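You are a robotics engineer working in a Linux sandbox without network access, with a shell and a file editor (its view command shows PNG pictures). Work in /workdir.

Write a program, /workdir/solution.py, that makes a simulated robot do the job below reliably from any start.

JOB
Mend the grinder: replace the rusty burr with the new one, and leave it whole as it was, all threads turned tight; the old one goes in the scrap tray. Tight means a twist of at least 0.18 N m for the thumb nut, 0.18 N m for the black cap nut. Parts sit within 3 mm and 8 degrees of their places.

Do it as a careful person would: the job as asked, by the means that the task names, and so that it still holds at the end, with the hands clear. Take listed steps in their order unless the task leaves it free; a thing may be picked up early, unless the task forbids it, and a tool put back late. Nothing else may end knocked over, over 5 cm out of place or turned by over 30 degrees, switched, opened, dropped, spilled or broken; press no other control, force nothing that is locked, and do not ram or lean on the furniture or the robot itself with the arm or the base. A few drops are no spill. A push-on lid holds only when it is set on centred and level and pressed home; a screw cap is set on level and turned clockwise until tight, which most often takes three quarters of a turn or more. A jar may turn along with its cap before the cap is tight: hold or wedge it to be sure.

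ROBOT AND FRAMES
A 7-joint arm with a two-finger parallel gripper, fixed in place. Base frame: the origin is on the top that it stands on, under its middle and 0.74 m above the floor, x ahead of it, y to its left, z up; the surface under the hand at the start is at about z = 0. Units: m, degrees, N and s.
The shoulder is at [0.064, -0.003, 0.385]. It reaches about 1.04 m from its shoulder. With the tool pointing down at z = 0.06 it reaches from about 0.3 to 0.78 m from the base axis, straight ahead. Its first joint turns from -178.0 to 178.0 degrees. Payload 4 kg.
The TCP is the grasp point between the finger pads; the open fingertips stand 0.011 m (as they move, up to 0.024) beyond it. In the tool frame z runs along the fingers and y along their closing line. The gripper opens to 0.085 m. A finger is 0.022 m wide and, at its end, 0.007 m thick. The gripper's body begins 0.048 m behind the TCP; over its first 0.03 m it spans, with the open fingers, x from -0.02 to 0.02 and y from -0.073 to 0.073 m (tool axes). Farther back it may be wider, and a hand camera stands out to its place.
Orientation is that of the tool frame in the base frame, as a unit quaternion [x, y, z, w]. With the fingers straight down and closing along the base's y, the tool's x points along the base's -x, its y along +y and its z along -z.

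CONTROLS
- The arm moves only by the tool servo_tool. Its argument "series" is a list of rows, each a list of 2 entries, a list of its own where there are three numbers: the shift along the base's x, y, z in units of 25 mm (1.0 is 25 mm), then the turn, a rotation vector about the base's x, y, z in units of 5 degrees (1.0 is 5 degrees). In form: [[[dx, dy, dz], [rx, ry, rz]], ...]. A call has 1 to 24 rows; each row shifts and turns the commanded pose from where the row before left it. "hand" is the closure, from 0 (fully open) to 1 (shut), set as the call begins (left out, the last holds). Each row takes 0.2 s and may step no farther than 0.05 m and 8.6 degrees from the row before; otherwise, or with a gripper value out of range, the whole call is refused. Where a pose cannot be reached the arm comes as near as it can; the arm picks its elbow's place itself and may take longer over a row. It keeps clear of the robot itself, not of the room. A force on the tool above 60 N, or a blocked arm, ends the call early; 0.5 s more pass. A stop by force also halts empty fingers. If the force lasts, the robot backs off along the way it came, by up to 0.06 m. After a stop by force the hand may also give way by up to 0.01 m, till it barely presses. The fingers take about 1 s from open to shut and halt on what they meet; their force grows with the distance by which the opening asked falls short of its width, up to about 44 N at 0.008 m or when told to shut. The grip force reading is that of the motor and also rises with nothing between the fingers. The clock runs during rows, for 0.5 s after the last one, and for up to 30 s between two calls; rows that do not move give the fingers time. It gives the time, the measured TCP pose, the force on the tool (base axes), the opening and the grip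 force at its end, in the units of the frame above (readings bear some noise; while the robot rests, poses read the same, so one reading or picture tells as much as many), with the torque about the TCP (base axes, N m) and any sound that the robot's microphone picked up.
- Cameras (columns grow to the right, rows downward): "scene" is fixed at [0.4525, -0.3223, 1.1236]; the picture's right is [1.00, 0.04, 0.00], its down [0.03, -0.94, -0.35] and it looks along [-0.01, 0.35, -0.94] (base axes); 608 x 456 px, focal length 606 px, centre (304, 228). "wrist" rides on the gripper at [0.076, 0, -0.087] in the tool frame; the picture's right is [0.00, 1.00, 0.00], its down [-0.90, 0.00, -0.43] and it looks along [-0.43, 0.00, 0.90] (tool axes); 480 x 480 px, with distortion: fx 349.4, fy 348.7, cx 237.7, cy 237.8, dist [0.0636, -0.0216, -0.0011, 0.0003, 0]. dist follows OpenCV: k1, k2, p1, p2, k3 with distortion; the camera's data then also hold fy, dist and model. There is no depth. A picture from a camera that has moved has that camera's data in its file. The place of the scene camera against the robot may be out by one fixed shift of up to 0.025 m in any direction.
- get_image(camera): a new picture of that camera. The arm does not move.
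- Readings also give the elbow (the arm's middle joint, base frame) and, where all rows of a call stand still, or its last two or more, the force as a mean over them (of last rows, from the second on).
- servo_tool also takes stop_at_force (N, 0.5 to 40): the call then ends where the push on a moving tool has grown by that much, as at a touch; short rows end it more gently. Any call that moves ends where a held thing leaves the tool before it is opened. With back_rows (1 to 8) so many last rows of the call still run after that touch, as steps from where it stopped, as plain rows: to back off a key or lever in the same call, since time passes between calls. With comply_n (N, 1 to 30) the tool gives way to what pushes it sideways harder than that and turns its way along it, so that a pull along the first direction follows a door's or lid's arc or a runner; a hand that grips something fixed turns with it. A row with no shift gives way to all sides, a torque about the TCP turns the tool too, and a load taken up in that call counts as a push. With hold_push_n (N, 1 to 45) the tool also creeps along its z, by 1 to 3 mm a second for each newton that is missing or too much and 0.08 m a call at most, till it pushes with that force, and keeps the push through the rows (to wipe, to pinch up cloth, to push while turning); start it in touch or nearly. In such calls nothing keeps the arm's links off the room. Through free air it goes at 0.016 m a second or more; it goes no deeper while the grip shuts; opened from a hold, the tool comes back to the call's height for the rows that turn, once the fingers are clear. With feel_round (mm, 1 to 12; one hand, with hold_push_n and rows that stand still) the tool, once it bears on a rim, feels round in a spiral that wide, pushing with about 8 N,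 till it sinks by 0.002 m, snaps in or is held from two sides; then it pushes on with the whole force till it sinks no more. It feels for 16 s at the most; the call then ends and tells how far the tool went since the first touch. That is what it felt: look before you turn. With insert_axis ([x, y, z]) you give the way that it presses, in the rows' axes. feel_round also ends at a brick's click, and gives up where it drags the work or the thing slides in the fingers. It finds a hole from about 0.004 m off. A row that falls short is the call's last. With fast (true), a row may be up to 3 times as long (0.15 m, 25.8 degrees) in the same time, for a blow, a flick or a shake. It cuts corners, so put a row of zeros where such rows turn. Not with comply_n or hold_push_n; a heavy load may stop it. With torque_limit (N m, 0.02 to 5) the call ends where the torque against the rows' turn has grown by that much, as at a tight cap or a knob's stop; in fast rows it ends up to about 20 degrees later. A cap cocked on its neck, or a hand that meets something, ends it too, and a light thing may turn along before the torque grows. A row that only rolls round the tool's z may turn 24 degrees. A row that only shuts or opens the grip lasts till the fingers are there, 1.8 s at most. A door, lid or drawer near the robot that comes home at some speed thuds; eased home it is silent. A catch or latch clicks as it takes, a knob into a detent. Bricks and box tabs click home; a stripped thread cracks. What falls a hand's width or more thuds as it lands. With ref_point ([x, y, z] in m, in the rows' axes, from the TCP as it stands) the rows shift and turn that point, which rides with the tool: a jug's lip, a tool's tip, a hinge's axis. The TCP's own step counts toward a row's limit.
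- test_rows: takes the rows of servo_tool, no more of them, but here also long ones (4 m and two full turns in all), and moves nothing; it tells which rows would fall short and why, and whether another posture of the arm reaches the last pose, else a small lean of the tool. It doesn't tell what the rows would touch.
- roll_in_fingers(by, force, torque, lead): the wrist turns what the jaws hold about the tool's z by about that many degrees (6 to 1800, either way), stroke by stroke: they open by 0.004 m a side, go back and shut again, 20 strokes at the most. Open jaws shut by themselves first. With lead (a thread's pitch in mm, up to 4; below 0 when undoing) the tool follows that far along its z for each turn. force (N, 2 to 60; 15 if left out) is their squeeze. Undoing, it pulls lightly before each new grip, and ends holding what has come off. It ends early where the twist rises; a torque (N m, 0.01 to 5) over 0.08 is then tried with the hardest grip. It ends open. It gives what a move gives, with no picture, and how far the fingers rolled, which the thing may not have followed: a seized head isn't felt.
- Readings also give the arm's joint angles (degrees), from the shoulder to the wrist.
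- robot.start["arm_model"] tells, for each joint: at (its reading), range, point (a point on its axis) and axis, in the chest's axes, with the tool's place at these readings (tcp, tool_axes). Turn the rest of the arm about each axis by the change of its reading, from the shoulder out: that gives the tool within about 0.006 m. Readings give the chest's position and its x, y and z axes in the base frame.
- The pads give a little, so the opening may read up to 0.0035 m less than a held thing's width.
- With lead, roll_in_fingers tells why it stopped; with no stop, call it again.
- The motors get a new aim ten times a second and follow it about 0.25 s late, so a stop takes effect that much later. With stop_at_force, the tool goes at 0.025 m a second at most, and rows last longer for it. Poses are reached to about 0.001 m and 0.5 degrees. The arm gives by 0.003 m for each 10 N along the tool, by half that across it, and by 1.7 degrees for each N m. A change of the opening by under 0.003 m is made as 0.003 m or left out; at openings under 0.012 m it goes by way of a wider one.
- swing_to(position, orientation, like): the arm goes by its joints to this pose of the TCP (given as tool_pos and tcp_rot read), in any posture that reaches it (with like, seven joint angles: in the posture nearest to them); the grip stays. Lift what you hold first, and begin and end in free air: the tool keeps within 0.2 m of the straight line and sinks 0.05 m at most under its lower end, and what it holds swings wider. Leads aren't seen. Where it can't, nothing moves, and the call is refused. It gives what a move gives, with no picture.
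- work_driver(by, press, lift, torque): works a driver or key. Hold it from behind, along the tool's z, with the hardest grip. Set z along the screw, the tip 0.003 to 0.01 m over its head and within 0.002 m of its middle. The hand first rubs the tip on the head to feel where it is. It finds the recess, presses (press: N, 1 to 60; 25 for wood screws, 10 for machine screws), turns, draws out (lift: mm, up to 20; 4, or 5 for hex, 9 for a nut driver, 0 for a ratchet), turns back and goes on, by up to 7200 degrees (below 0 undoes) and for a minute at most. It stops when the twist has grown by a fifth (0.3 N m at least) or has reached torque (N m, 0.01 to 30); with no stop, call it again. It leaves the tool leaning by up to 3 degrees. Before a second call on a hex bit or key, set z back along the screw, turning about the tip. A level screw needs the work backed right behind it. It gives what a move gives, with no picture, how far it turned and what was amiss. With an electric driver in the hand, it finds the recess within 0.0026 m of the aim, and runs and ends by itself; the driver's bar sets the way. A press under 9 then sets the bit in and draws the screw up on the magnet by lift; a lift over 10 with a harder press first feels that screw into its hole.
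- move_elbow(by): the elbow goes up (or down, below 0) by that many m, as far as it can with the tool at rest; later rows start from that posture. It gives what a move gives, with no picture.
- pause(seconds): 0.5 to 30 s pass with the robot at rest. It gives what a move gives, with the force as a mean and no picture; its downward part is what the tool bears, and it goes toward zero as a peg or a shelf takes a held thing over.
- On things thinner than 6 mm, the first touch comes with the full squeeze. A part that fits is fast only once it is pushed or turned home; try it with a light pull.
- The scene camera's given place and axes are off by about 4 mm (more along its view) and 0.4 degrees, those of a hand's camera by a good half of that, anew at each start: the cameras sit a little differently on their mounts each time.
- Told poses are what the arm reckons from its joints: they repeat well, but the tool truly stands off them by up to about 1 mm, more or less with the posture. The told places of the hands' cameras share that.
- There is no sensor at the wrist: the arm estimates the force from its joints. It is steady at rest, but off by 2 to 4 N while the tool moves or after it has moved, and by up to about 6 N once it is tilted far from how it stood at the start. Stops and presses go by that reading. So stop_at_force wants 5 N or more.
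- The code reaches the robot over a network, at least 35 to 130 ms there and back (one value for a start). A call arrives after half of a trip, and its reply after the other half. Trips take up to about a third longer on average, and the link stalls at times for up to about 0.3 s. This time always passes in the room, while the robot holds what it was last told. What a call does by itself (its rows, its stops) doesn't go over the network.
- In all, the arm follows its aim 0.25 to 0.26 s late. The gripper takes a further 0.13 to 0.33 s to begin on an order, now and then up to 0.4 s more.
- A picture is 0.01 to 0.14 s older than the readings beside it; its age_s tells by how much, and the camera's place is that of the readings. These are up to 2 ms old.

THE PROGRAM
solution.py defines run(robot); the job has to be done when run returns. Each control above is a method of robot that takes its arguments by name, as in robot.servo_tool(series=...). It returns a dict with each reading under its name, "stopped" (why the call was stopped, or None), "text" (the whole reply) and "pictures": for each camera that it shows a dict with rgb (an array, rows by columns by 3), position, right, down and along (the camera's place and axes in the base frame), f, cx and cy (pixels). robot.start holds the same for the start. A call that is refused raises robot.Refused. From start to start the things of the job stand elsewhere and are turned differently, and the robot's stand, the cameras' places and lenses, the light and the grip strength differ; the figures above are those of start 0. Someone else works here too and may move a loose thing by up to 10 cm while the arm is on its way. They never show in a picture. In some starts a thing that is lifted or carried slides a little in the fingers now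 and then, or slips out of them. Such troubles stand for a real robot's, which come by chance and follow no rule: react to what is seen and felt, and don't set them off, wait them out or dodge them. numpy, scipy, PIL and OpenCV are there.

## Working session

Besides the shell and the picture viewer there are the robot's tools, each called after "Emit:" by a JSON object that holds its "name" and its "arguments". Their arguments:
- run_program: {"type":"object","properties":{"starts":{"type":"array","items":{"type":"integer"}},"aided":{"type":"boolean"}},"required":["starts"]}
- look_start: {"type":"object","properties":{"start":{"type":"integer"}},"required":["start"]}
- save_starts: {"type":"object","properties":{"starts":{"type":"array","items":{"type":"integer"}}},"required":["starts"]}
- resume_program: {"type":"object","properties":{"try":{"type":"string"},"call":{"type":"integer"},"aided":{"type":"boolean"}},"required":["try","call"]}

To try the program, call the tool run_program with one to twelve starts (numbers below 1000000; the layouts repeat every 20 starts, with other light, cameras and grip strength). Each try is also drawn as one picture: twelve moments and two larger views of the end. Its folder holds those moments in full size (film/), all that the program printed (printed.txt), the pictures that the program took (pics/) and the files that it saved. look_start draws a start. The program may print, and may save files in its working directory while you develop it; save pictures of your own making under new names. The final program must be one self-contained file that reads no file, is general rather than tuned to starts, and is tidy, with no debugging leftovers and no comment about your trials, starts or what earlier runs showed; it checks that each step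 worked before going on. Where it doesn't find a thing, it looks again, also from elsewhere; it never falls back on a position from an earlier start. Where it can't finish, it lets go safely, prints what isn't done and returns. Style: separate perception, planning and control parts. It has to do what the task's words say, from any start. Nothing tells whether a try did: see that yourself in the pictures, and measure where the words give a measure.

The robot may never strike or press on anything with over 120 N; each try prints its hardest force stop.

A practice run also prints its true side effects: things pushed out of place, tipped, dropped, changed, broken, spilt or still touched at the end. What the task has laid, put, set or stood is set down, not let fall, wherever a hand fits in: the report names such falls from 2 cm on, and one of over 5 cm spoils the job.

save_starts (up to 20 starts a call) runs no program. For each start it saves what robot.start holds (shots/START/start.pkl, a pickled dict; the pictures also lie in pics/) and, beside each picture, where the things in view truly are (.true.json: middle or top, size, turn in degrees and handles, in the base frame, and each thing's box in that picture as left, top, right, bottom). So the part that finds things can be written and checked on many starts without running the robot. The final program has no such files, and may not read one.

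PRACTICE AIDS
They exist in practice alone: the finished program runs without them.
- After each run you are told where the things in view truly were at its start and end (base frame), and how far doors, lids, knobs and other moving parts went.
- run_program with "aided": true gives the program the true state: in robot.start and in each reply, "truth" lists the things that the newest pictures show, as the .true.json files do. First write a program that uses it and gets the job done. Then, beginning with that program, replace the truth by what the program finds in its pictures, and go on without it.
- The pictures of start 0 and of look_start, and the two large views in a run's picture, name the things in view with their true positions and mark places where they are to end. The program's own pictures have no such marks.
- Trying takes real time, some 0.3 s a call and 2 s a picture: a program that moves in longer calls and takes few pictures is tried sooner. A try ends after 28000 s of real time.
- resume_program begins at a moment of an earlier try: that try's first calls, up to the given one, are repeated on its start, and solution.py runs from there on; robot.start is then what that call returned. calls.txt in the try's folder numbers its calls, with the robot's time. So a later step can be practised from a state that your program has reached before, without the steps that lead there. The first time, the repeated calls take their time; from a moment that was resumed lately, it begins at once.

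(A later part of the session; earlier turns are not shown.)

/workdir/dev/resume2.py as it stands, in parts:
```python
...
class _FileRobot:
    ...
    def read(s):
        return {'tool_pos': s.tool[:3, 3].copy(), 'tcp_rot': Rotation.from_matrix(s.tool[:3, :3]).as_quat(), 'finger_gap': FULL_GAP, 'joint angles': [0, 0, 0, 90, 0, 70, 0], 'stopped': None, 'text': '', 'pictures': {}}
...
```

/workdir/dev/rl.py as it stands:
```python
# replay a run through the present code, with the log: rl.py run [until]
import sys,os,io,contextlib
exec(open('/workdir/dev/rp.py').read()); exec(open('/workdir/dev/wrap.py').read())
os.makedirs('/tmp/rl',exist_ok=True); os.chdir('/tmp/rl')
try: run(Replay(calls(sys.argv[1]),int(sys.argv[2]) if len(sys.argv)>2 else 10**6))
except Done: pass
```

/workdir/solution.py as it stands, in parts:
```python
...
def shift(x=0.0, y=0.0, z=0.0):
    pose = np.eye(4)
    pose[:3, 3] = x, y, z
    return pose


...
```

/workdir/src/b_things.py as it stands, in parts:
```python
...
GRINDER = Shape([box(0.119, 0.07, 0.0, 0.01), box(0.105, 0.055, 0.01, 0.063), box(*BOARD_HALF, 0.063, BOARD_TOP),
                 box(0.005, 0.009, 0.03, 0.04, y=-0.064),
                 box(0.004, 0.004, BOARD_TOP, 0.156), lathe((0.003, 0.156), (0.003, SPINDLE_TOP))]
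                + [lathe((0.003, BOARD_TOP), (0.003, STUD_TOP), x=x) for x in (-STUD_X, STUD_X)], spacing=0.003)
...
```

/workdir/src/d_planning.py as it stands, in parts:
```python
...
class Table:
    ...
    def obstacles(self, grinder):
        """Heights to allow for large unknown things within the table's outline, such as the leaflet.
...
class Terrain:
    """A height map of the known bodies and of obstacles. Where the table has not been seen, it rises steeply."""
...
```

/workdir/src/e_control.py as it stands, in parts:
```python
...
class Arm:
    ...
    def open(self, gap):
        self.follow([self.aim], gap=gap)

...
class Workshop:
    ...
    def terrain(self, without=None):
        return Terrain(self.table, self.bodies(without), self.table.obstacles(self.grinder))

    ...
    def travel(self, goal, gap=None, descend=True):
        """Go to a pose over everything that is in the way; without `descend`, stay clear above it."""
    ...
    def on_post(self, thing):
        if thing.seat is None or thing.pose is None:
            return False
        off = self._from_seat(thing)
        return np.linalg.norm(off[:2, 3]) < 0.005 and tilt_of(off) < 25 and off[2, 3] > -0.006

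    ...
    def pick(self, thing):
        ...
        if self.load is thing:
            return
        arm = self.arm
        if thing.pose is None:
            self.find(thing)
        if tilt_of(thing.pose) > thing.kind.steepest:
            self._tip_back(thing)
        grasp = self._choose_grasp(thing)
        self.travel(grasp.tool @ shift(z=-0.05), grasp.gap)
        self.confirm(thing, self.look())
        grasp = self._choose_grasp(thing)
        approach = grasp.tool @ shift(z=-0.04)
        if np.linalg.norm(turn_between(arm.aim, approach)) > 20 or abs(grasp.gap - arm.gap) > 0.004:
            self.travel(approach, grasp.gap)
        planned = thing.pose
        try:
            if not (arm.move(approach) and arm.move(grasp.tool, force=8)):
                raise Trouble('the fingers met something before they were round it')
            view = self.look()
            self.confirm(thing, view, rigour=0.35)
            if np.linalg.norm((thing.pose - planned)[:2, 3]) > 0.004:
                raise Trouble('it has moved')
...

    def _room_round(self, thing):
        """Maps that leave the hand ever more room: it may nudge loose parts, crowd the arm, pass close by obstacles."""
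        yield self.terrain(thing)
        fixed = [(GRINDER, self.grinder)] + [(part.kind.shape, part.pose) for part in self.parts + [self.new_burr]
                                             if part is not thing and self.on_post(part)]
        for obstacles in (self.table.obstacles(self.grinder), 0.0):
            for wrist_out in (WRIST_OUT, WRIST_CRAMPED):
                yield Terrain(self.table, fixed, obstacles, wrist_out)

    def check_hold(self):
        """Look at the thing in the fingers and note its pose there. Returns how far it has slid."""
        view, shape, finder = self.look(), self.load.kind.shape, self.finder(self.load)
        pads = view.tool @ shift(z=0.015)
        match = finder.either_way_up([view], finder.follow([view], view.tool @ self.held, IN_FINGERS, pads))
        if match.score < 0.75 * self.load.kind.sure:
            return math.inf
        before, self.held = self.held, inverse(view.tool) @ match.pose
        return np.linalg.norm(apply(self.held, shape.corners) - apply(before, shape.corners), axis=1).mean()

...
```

```bash
cd /workdir; cp /tmp/src_047/b_things.py /tmp/src_047/d_planning.py src/; python - <<'E'
p='src/e_control.py'; s=open(p).read()
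old=s[s.index("    def _room_round(self, thing):"):s.index("    def check_hold(self):")]
new='''    def _room_round(self, thing):
        """Maps that leave the hand ever more room: it may nudge loose parts, then also pass close by obstacles."""
        yield self.terrain(thing)
        fitted = [(GRINDER, self.grinder)] + [(part.kind.shape, part.pose) for part in self.parts + [self.new_burr]
                                              if part is not thing and self.on_post(part)]
        yield Terrain(self.table, fitted, self.table.obstacles(self.grinder))
        yield Terrain(self.table, fitted)

'''
s=s.replace(old,new)
old='''        self.travel(grasp.tool @ shift(z=-0.05), grasp.gap)
'''
new='''        try:
            self.travel(grasp.tool @ shift(z=-0.05), grasp.gap)
        except Trouble:
            thing.failed_grasps.append(grasp.tool)
            raise
'''
assert s.count(old)==1
s=s.replace(old,new)
open(p,'w').write(s)
E
dev/mk.sh final; cp solution.py /tmp/final_050.py; rm -rf /tmp/src_050; cp -r src /tmp/src_050; diff /tmp/final_047.py solution.py; awk 'length>120' solution.py | wc -l
export OMP_NUM_THREADS=1 OPENBLAS_NUM_THREADS=1
(timeout 200 python dev/rl.py 045_start173 > /tmp/r1.txt 2>&1 & timeout 200 python dev/rl.py 042_start193 > /tmp/r2.txt 2>&1; wait); tail -n 4 /tmp/r1.txt /tmp/r2.txt
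```

```text
1835 solution.py
1295,1301c1295,1301
<         if not arm.follow(poses + poses[-1:], gap):
<             self.failed_leans += [goal] if tilt_of(goal) < 160 else []
<             passed = np.argmin([np.linalg.norm(pose - arm.aim) for pose in poses])
<             arm.move(poses[max(0, passed - 4)])
<             raise Trouble('the arm stopped on its way')
<         if descend and poses[-1][2, 3] > goal[2, 3] + 0.001 and not arm.move(goal, force=10):
<             raise Trouble('the hand met something on its way down')
---
>         arrived = arm.follow(poses + poses[-1:], gap)
>         if arrived and (not descend or poses[-1][2, 3] < goal[2, 3] + 0.001 or arm.move(goal, force=10)):
>             return
>         self.failed_leans += [goal] if tilt_of(goal) < 160 else []
>         passed = np.argmin([np.linalg.norm(pose - arm.aim) for pose in poses])
>         arm.move(poses[-1 if arrived else max(0, passed - 4)])
>         raise Trouble('the hand met something on its way down' if arrived else 'the arm stopped on its way')
1474c1474,1478
<         self.travel(grasp.tool @ shift(z=-0.05), grasp.gap)
---
>         try:
>             self.travel(grasp.tool @ shift(z=-0.05), grasp.gap)
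>         except Trouble:
>             thing.failed_grasps.append(grasp.tool)
>             raise
1515,1523c1519,1533
<         """The best grasp in reach. Where loose parts leave no room for any, the fingers may nudge them."""
<         heading = heading_of(self.arm.aim)
<         options = (grasps(thing, self.grinder, self.terrain(thing), heading)
<                    or grasps(thing, self.grinder, Terrain(self.table, [(GRINDER, self.grinder)]), heading))
<         try:
<             return options[self.first_reached((grasp.tool for grasp in options), 'take it')[0]]
<         except Trouble:
<             thing.pose = None
<             raise
---
>         """The best grasp in reach."""
>         for terrain in self._room_round(thing):
>             options = grasps(thing, self.grinder, terrain, heading_of(self.arm.aim))
>             with contextlib.suppress(Trouble):
>                 return options[self.first_reached((grasp.tool for grasp in options), 'take it')[0]]
>         thing.pose = None
>         raise Trouble('no way to take it')
> 
>     def _room_round(self, thing):
>         """Maps that leave the hand ever more room: it may nudge loose parts, then also pass close by obstacles."""
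>         yield self.terrain(thing)
>         fitted = [(GRINDER, self.grinder)] + [(part.kind.shape, part.pose) for part in self.parts + [self.new_burr]
>                                               if part is not thing and self.on_post(part)]
>         yield Terrain(self.table, fitted, self.table.obstacles(self.grinder))
>         yield Terrain(self.table, fitted)
0
==> /tmp/r1.txt <==
DIVERGED at 24 servo_tool test_rows

==> /tmp/r2.txt <==
Trouble while trying to fit the hopper: it has slid in the fingers.
Trouble while trying to fit the hopper: it has slid in the fingers.
Trouble while trying to fit the right thumb nut: it has slid in the fingers.
DIVERGED at 415 servo_tool get_image
```

```bash
cd /workdir; export OMP_NUM_THREADS=1 OPENBLAS_NUM_THREADS=1 SRC=/tmp/src_047
(timeout 200 python dev/rl.py 045_start173 > /tmp/r1.txt 2>&1 & timeout 200 python dev/rl.py 042_start193 > /tmp/r2.txt 2>&1; wait); tail -n 1 /tmp/r1.txt /tmp/r2.txt; cmp solution.py /tmp/final_050.py && echo final in place
```

```text
==> /tmp/r1.txt <==
DIVERGED at 24 servo_tool test_rows

==> /tmp/r2.txt <==
DIVERGED at 415 servo_tool get_image
final in place
```

Emit:
{"name": "run_program", "arguments": {"starts": [223,224,225,226,227,228,229,230,231,232,233,234]}}

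```text
start 223: the program ran to its end; ended at 1188 s after 496 calls; force stops 0; side effects: none; picture: runs/050_start223/film.png
truly, at the start (base frame, m): new burr middle [0.511, 0.457, 0.018], turned 105.0 degrees; grinder hopper middle [0.55, 0.34, 0.1], turned -180.0 degrees; black collar middle [0.55, 0.34, 0.137], turned 180.0 degrees; grinder crank middle [0.55, 0.296, 0.168], turned -90.0 degrees; thumb nut middle [0.635, 0.34, 0.087], turned -180.0 degrees; thumb nut middle [0.465, 0.34, 0.087], turned -180.0 degrees; black cap nut middle [0.55, 0.34, 0.167], turned -180.0 degrees; rusty burr middle [0.55, 0.34, 0.088], turned -180.0 degrees; bmill scrap top [0.2, 0.34, 0.004], turned 180.0 degrees
truly, at the end (base frame, m): new burr middle [0.55, 0.34, 0.088], turned 89.0 degrees; grinder hopper middle [0.55, 0.34, 0.1], turned -180.0 degrees; black collar middle [0.551, 0.341, 0.137], turned -137.0 degrees; grinder crank middle [0.55, 0.297, 0.168], turned -90.0 degrees; thumb nut middle [0.635, 0.34, 0.087], turned -123.0 degrees; thumb nut middle [0.465, 0.34, 0.087], turned 48.0 degrees; black cap nut middle [0.55, 0.34, 0.167], turned 16.0 degrees; rusty burr middle [0.201, 0.34, 0.022], turned -143.0 degrees; bmill scrap top [0.2, 0.34, 0.004], turned 180.0 degrees; leaflet middle [0.677, 0.103, 0.133], turned 176.0 degrees
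Trouble while trying to fit the collar: it is not where it was expected.
Done: the burr is changed, the threads are tight and the old burr is in the tray.

start 224: the program ran to its end; ended at 1107 s after 478 calls; force stops 0; side effects: none; picture: runs/050_start224/film.png
truly, at the start (base frame, m): new burr middle [0.634, -0.017, 0.018], turned -141.0 degrees; grinder hopper middle [0.45, 0.16, 0.1], turned 0.0 degrees; black collar middle [0.45, 0.16, 0.137], turned 0.0 degrees; grinder crank middle [0.45, 0.204, 0.168], turned 90.0 degrees; thumb nut middle [0.365, 0.16, 0.087], turned 0.0 degrees; thumb nut middle [0.535, 0.16, 0.087], turned 0.0 degrees; black cap nut middle [0.45, 0.16, 0.167], turned 0.0 degrees; rusty burr middle [0.45, 0.16, 0.088], turned 0.0 degrees; bmill scrap top [0.8, 0.16, 0.004], turned 0.0 degrees; leaflet middle [0.289, 0.404, 0.133], turned 3.0 degrees
truly, at the end (base frame, m): new burr middle [0.45, 0.159, 0.088], turned -90.0 degrees; grinder hopper middle [0.45, 0.16, 0.1], turned 0.0 degrees; black collar middle [0.45, 0.159, 0.137], turned -41.0 degrees; grinder crank middle [0.45, 0.203, 0.168], turned 89.0 degrees; thumb nut middle [0.365, 0.16, 0.087], turned 170.0 degrees; thumb nut middle [0.535, 0.16, 0.087], turned -171.0 degrees; black cap nut middle [0.45, 0.16, 0.167], turned -156.0 degrees; rusty burr middle [0.799, 0.16, 0.022], turned -1.0 degrees; bmill scrap top [0.8, 0.16, 0.004], turned 0.0 degrees; leaflet middle [0.289, 0.404, 0.133], turned 3.0 degrees
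Done: the burr is changed, the threads are tight and the old burr is in the tray.

start 225: the program ran to its end; ended at 1104 s after 473 calls; force stops 0; side effects: none; picture: runs/050_start225/film.png
truly, at the start (base frame, m): new burr middle [0.232, -0.681, 0.018], turned 141.0 degrees; grinder hopper middle [0.11, -0.5, 0.1], turned -90.0 degrees; black collar middle [0.11, -0.5, 0.137], turned -90.0 degrees; grinder crank middle [0.154, -0.5, 0.168], turned 0.0 degrees; thumb nut middle [0.11, -0.415, 0.087], turned -90.0 degrees; thumb nut middle [0.11, -0.585, 0.087], turned -90.0 degrees; black cap nut middle [0.11, -0.5, 0.167], turned -90.0 degrees; rusty burr middle [0.11, -0.5, 0.088], turned -90.0 degrees; bmill scrap top [0.105, -0.718, 0.004], turned 151.0 degrees
truly, at the end (base frame, m): new burr middle [0.11, -0.5, 0.088], turned 180.0 degrees; grinder hopper middle [0.11, -0.5, 0.1], turned -90.0 degrees; black collar middle [0.109, -0.499, 0.137], turned 136.0 degrees; grinder crank middle [0.154, -0.5, 0.168], turned 0.0 degrees; thumb nut middle [0.11, -0.415, 0.087], turned 120.0 degrees; thumb nut middle [0.11, -0.585, 0.087], turned 107.0 degrees; black cap nut middle [0.11, -0.5, 0.167], turned 88.0 degrees; rusty burr middle [0.105, -0.718, 0.022], turned -100.0 degrees; bmill scrap top [0.105, -0.718, 0.004], turned 151.0 degrees; scrap tray middle [0.105, -0.718, 0.015], turned 151.0 degrees; leaflet middle [0.341, -0.244, 0.133], turned -88.0 degrees
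Done: the burr is changed, the threads are tight and the old burr is in the tray.

start 226: the program ran to its end; ended at 1163 s after 500 calls; force stops 0; side effects: none; picture: runs/050_start226/film.png
truly, at the start (base frame, m): new burr middle [0.576, -0.114, 0.018], turned 126.0 degrees; grinder hopper middle [0.55, 0.06, 0.1], turned 0.0 degrees; black collar middle [0.55, 0.06, 0.137], turned 0.0 degrees; grinder crank middle [0.55, 0.104, 0.168], turned 90.0 degrees; thumb nut middle [0.465, 0.06, 0.087], turned 0.0 degrees; thumb nut middle [0.635, 0.06, 0.087], turned 0.0 degrees; black cap nut middle [0.55, 0.06, 0.167], turned 0.0 degrees; rusty burr middle [0.55, 0.06, 0.088], turned 0.0 degrees; bmill scrap top [0.758, 0.039, 0.004], turned 170.0 degrees
truly, at the end (base frame, m): new burr middle [0.551, 0.06, 0.088], turned 180.0 degrees; grinder hopper middle [0.55, 0.06, 0.1], turned 0.0 degrees; black collar middle [0.55, 0.059, 0.137], turned -123.0 degrees; grinder crank middle [0.55, 0.103, 0.168], turned 89.0 degrees; thumb nut middle [0.465, 0.06, 0.087], turned 172.0 degrees; thumb nut middle [0.635, 0.06, 0.087], turned -174.0 degrees; black cap nut middle [0.55, 0.06, 0.167], turned -175.0 degrees; rusty burr middle [0.759, 0.038, 0.022], turned 4.0 degrees; bmill scrap top [0.758, 0.039, 0.004], turned 170.0 degrees; scrap tray middle [0.758, 0.039, 0.015], turned 170.0 degrees; leaflet middle [0.341, 0.325, 0.133], turned 5.0 degrees
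Trouble while trying to fit the collar: it is not where it was expected.
Done: the burr is changed, the threads are tight and the old burr is in the tray.

start 227: the program ran to its end; ended at 1184 s after 501 calls; force stops 0; side effects: none; picture: runs/050_start227/film.png
truly, at the start (base frame, m): new burr middle [0.179, 0.434, 0.018], turned 71.0 degrees; grinder hopper middle [0.5, 0.29, 0.1], turned -180.0 degrees; black collar middle [0.5, 0.29, 0.137], turned 180.0 degrees; grinder crank middle [0.5, 0.246, 0.168], turned -90.0 degrees; thumb nut middle [0.585, 0.29, 0.087], turned -180.0 degrees; thumb nut middle [0.415, 0.29, 0.087], turned -180.0 degrees; black cap nut middle [0.5, 0.29, 0.167], turned -180.0 degrees; rusty burr middle [0.5, 0.29, 0.088], turned -180.0 degrees; bmill scrap top [0.274, 0.292, 0.004], turned -111.0 degrees; leaflet middle [0.611, 0.049, 0.133], turned 175.0 degrees; scrap tray middle [0.274, 0.292, 0.015], turned -111.0 degrees
truly, at the end (base frame, m): new burr middle [0.5, 0.29, 0.088], turned 0.0 degrees; grinder hopper middle [0.5, 0.29, 0.1], turned -180.0 degrees; black collar middle [0.501, 0.291, 0.137], turned 133.0 degrees; grinder crank middle [0.499, 0.246, 0.168], turned -92.0 degrees; thumb nut middle [0.585, 0.29, 0.087], turned 9.0 degrees; thumb nut middle [0.415, 0.29, 0.087], turned 34.0 degrees; black cap nut middle [0.5, 0.29, 0.167], turned 27.0 degrees; rusty burr middle [0.275, 0.293, 0.022], turned -171.0 degrees; bmill scrap top [0.274, 0.292, 0.004], turned -111.0 degrees; leaflet middle [0.611, 0.049, 0.133], turned 175.0 degrees; scrap tray middle [0.274, 0.292, 0.015], turned -111.0 degrees
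Trouble while trying to fit the hopper: it has slid in the fingers.
Done: the burr is changed, the threads are tight and the old burr is in the tray.

start 228: the program ran to its end; ended at 1153 s after 472 calls; force stops 0; side effects: none; picture: runs/050_start228/film.png
truly, at the start (base frame, m): new burr middle [0.441, 0.04, 0.018], turned 136.0 degrees; grinder hopper middle [0.559, -0.148, 0.1], turned 135.0 degrees; black collar middle [0.559, -0.148, 0.137], turned 135.0 degrees; grinder crank middle [0.528, -0.179, 0.168], turned -135.0 degrees; thumb nut middle [0.619, -0.208, 0.087], turned 135.0 degrees; thumb nut middle [0.499, -0.088, 0.087], turned 135.0 degrees; black cap nut middle [0.559, -0.148, 0.167], turned 135.0 degrees; rusty burr middle [0.559, -0.148, 0.088], turned 135.0 degrees; bmill scrap top [0.311, 0.099, 0.004], turned 135.0 degrees
truly, at the end (base frame, m): new burr middle [0.559, -0.149, 0.088], turned 135.0 degrees; grinder hopper middle [0.559, -0.148, 0.1], turned 135.0 degrees; black collar middle [0.559, -0.148, 0.137], turned 118.0 degrees; grinder crank middle [0.528, -0.179, 0.168], turned -135.0 degrees; thumb nut middle [0.619, -0.208, 0.087], turned -82.0 degrees; thumb nut middle [0.499, -0.088, 0.087], turned -7.0 degrees; black cap nut middle [0.559, -0.148, 0.167], turned -15.0 degrees; rusty burr middle [0.31, 0.097, 0.022], turned 172.0 degrees; bmill scrap top [0.311, 0.099, 0.004], turned 135.0 degrees; leaflet middle [0.426, -0.403, 0.133], turned 134.0 degrees
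Done: the burr is changed, the threads are tight and the old burr is in the tray.

start 229: the program ran to its end; ended at 1133 s after 481 calls; force stops 0; side effects: none; picture: runs/050_start229/film.png
truly, at the start (base frame, m): new burr middle [0.087, 0.415, 0.018], turned 27.0 degrees; grinder hopper middle [0.5, 0.29, 0.1], turned -180.0 degrees; black collar middle [0.5, 0.29, 0.137], turned 180.0 degrees; grinder crank middle [0.5, 0.246, 0.168], turned -90.0 degrees; thumb nut middle [0.585, 0.29, 0.087], turned -180.0 degrees; thumb nut middle [0.415, 0.29, 0.087], turned -180.0 degrees; black cap nut middle [0.5, 0.29, 0.167], turned -180.0 degrees; rusty burr middle [0.5, 0.29, 0.088], turned -180.0 degrees; bmill scrap top [0.15, 0.29, 0.004], turned 180.0 degrees
truly, at the end (base frame, m): new burr middle [0.5, 0.291, 0.088], turned 0.0 degrees; grinder hopper middle [0.5, 0.29, 0.1], turned 180.0 degrees; black collar middle [0.5, 0.291, 0.137], turned -150.0 degrees; grinder crank middle [0.5, 0.247, 0.168], turned -91.0 degrees; thumb nut middle [0.585, 0.29, 0.087], turned -110.0 degrees; thumb nut middle [0.415, 0.29, 0.087], turned 26.0 degrees; black cap nut middle [0.5, 0.29, 0.167], turned 24.0 degrees; rusty burr middle [0.15, 0.291, 0.022], turned -137.0 degrees; bmill scrap top [0.15, 0.29, 0.004], turned 180.0 degrees; leaflet middle [0.786, 0.06, 0.133], turned -168.0 degrees
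Done: the burr is changed, the threads are tight and the old burr is in the tray.

start 230: the program ran to its end; ended at 1159 s after 486 calls; force stops 0; side effects: none; picture: runs/050_start230/film.png
truly, at the start (base frame, m): new burr middle [0.617, 0.0, 0.018], turned -57.0 degrees; grinder hopper middle [0.45, 0.16, 0.1], turned 0.0 degrees; black collar middle [0.45, 0.16, 0.137], turned 0.0 degrees; grinder crank middle [0.45, 0.204, 0.168], turned 90.0 degrees; thumb nut middle [0.365, 0.16, 0.087], turned 0.0 degrees; thumb nut middle [0.535, 0.16, 0.087], turned 0.0 degrees; black cap nut middle [0.45, 0.16, 0.167], turned 0.0 degrees; rusty burr middle [0.45, 0.16, 0.088], turned 0.0 degrees; bmill scrap top [0.8, 0.16, 0.004], turned 0.0 degrees
truly, at the end (base frame, m): new burr middle [0.451, 0.159, 0.088], turned 0.0 degrees; grinder hopper middle [0.45, 0.16, 0.1], turned 0.0 degrees; black collar middle [0.45, 0.159, 0.137], turned -13.0 degrees; grinder crank middle [0.45, 0.203, 0.168], turned 90.0 degrees; thumb nut middle [0.365, 0.16, 0.087], turned -174.0 degrees; thumb nut middle [0.535, 0.16, 0.087], turned -165.0 degrees; black cap nut middle [0.45, 0.16, 0.167], turned -160.0 degrees; rusty burr middle [0.797, 0.159, 0.022], turned 0.0 degrees; bmill scrap top [0.8, 0.16, 0.004], turned 0.0 degrees; leaflet middle [0.224, 0.39, 0.133], turned -3.0 degrees
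Done: the burr is changed, the threads are tight and the old burr is in the tray.

start 231: the program ran to its end; ended at 1190 s after 505 calls; force stops 0; side effects: none; picture: runs/050_start231/film.png
truly, at the start (base frame, m): new burr middle [0.532, 0.436, 0.018], turned 75.0 degrees; grinder hopper middle [0.55, 0.29, 0.1], turned -180.0 degrees; black collar middle [0.55, 0.29, 0.137], turned 180.0 degrees; grinder crank middle [0.55, 0.246, 0.168], turned -90.0 degrees; thumb nut middle [0.635, 0.29, 0.087], turned -180.0 degrees; thumb nut middle [0.465, 0.29, 0.087], turned -180.0 degrees; black cap nut middle [0.55, 0.29, 0.167], turned -180.0 degrees; rusty burr middle [0.55, 0.29, 0.088], turned -180.0 degrees; bmill scrap top [0.348, 0.294, 0.004], turned -84.0 degrees; scrap tray middle [0.348, 0.294, 0.015], turned -84.0 degrees
truly, at the end (base frame, m): new burr middle [0.55, 0.29, 0.088], turned 91.0 degrees; grinder hopper middle [0.549, 0.29, 0.1], turned 180.0 degrees; black collar middle [0.551, 0.29, 0.137], turned 180.0 degrees; grinder crank middle [0.55, 0.247, 0.168], turned -90.0 degrees; thumb nut middle [0.635, 0.29, 0.087], turned 19.0 degrees; thumb nut middle [0.465, 0.29, 0.087], turned 77.0 degrees; black cap nut middle [0.55, 0.29, 0.167], turned 3.0 degrees; rusty burr middle [0.348, 0.294, 0.022], turned -180.0 degrees; bmill scrap top [0.348, 0.294, 0.004], turned -84.0 degrees; scrap tray middle [0.348, 0.294, 0.015], turned -84.0 degrees; leaflet middle [0.779, 0.0, 0.133], turned 170.0 degrees
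Trouble while trying to fit the crank: it has slid in the fingers.
Done: the burr is changed, the threads are tight and the old burr is in the tray.

start 232: the program ran to its end; ended at 1242 s after 564 calls; force stops 0; side effects: none; picture: runs/050_start232/film.png
truly, at the start (base frame, m): new burr middle [0.237, 0.31, 0.018], turned 13.0 degrees; grinder hopper middle [0.45, 0.34, 0.1], turned -180.0 degrees; black collar middle [0.45, 0.34, 0.137], turned 180.0 degrees; grinder crank middle [0.45, 0.296, 0.168], turned -90.0 degrees; thumb nut middle [0.535, 0.34, 0.087], turned -180.0 degrees; thumb nut middle [0.365, 0.34, 0.087], turned -180.0 degrees; black cap nut middle [0.45, 0.34, 0.167], turned -180.0 degrees; rusty burr middle [0.45, 0.34, 0.088], turned -180.0 degrees; bmill scrap top [0.136, 0.484, 0.004], turned 171.0 degrees; leaflet middle [0.611, 0.018, 0.133], turned 179.0 degrees
truly, at the end (base frame, m): new burr middle [0.45, 0.34, 0.088], turned 0.0 degrees; grinder hopper middle [0.451, 0.34, 0.1], turned -180.0 degrees; black collar middle [0.45, 0.341, 0.137], turned 155.0 degrees; grinder crank middle [0.45, 0.297, 0.168], turned -90.0 degrees; thumb nut middle [0.535, 0.34, 0.087], turned -9.0 degrees; thumb nut middle [0.365, 0.34, 0.087], turned -37.0 degrees; black cap nut middle [0.45, 0.34, 0.167], turned 16.0 degrees; rusty burr middle [0.136, 0.484, 0.022], turned -87.0 degrees; bmill scrap top [0.136, 0.484, 0.004], turned 171.0 degrees; leaflet middle [0.611, 0.018, 0.133], turned 179.0 degrees
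Trouble while trying to fit the left thumb nut: it slipped out of the fingers.
Trouble while trying to fit the left thumb nut: it slipped out of the fingers.
Trouble while trying to fit the left thumb nut: it slipped out of the fingers.
Done: the burr is changed, the threads are tight and the old burr is in the tray.

start 233: the program ran to its end; ended at 1091 s after 495 calls; force stops 0; side effects: none; picture: runs/050_start233/film.png
truly, at the start (base frame, m): new burr middle [0.494, 0.004, 0.018], turned 77.0 degrees; grinder hopper middle [0.34, -0.15, 0.1], turned 90.0 degrees; black collar middle [0.34, -0.15, 0.137], turned 90.0 degrees; grinder crank middle [0.296, -0.15, 0.168], turned 180.0 degrees; thumb nut middle [0.34, -0.235, 0.087], turned 90.0 degrees; thumb nut middle [0.34, -0.065, 0.087], turned 90.0 degrees; black cap nut middle [0.34, -0.15, 0.167], turned 90.0 degrees; rusty burr middle [0.34, -0.15, 0.088], turned 90.0 degrees; bmill scrap top [0.34, 0.2, 0.004], turned 90.0 degrees; leaflet middle [0.128, -0.435, 0.133], turned 103.0 degrees
truly, at the end (base frame, m): new burr middle [0.34, -0.15, 0.088], turned 90.0 degrees; grinder hopper middle [0.34, -0.15, 0.1], turned 90.0 degrees; black collar middle [0.341, -0.15, 0.137], turned 124.0 degrees; grinder crank middle [0.297, -0.15, 0.168], turned -180.0 degrees; thumb nut middle [0.34, -0.235, 0.087], turned -82.0 degrees; thumb nut middle [0.34, -0.065, 0.087], turned -83.0 degrees; black cap nut middle [0.34, -0.15, 0.167], turned -63.0 degrees; rusty burr middle [0.34, 0.2, 0.022], turned 155.0 degrees; bmill scrap top [0.34, 0.2, 0.004], turned 90.0 degrees; leaflet middle [0.128, -0.435, 0.133], turned 103.0 degrees
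Trouble while trying to fit the right thumb nut: it is not where it was expected.
Done: the burr is changed, the threads are tight and the old burr is in the tray.

start 234: the program ran to its end; ended at 1156 s after 475 calls; force stops 0; side effects: none; picture: runs/050_start234/film.png
truly, at the start (base frame, m): new burr middle [0.72, 0.129, 0.018], turned 4.0 degrees; grinder hopper middle [0.55, 0.06, 0.1], turned 0.0 degrees; black collar middle [0.55, 0.06, 0.137], turned 0.0 degrees; grinder crank middle [0.55, 0.104, 0.168], turned 90.0 degrees; thumb nut middle [0.465, 0.06, 0.087], turned 0.0 degrees; thumb nut middle [0.635, 0.06, 0.087], turned 0.0 degrees; black cap nut middle [0.55, 0.06, 0.167], turned 0.0 degrees; rusty burr middle [0.55, 0.06, 0.088], turned 0.0 degrees; bmill scrap top [0.716, -0.069, 0.004], turned -173.0 degrees
truly, at the end (base frame, m): new burr middle [0.55, 0.06, 0.088], turned 0.0 degrees; grinder hopper middle [0.55, 0.06, 0.1], turned 0.0 degrees; black collar middle [0.55, 0.059, 0.137], turned -6.0 degrees; grinder crank middle [0.551, 0.103, 0.168], turned 89.0 degrees; thumb nut middle [0.465, 0.06, 0.087], turned 129.0 degrees; thumb nut middle [0.635, 0.06, 0.087], turned -152.0 degrees; black cap nut middle [0.55, 0.06, 0.167], turned -155.0 degrees; rusty burr middle [0.716, -0.069, 0.022], turned -22.0 degrees; bmill scrap top [0.716, -0.069, 0.004], turned -173.0 degrees; scrap tray middle [0.716, -0.069, 0.015], turned -173.0 degrees; leaflet middle [0.29, 0.29, 0.133], turned -8.0 degrees
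Done: the burr is changed, the threads are tight and the old burr is in the tray.
```

View /workdir/runs/050_start232/film.png

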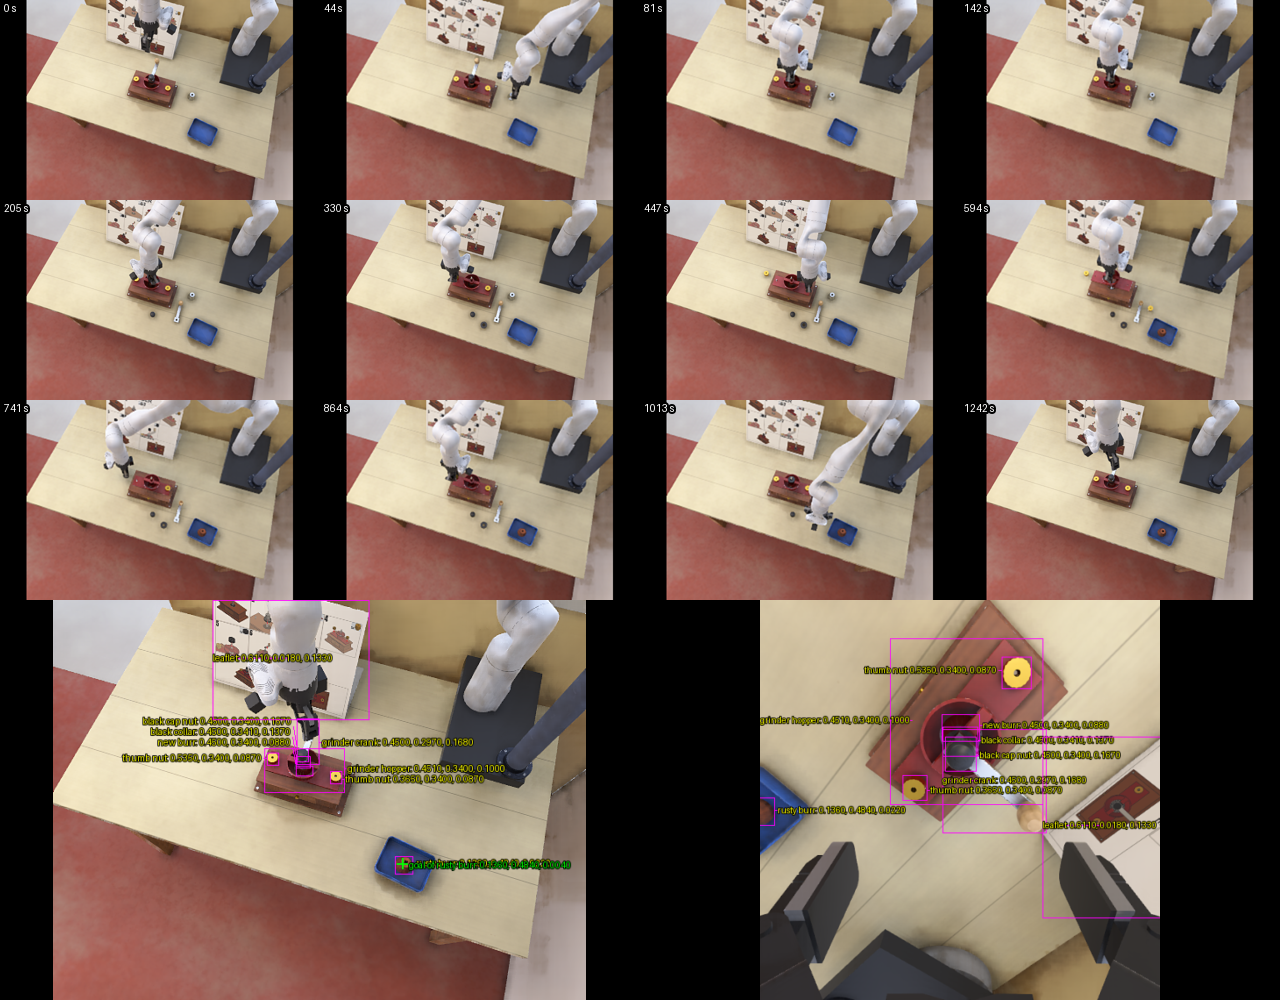

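```bash
cd /workdir; cmp solution.py runs/050_start232/solution.py && echo "solution.py is the tried build"; grep -nE "pickle|np\.load|imread|imwrite|truth|/workdir|_log" solution.py | head; head -22 solution.py
```

```text
solution.py is the tried build
"""Replace the rusty burr of a hand grinder.

The file has four parts: geometry (shapes of the things and of the hand), perception
(finding those shapes in pictures), planning (grasps, parking places and paths) and
control (arm motions and the steps of the job). Lengths are in m and angles in degrees;
a pose is a 4 x 4 matrix in the base frame.
"""
import contextlib
import itertools
import math
from dataclasses import dataclass, field, replace
from functools import lru_cache, partial

import cv2
import numpy as np
from scipy import ndimage
from scipy.spatial import ConvexHull
from scipy.spatial.transform import Rotation


# ======================================================================================
# Geometry
```

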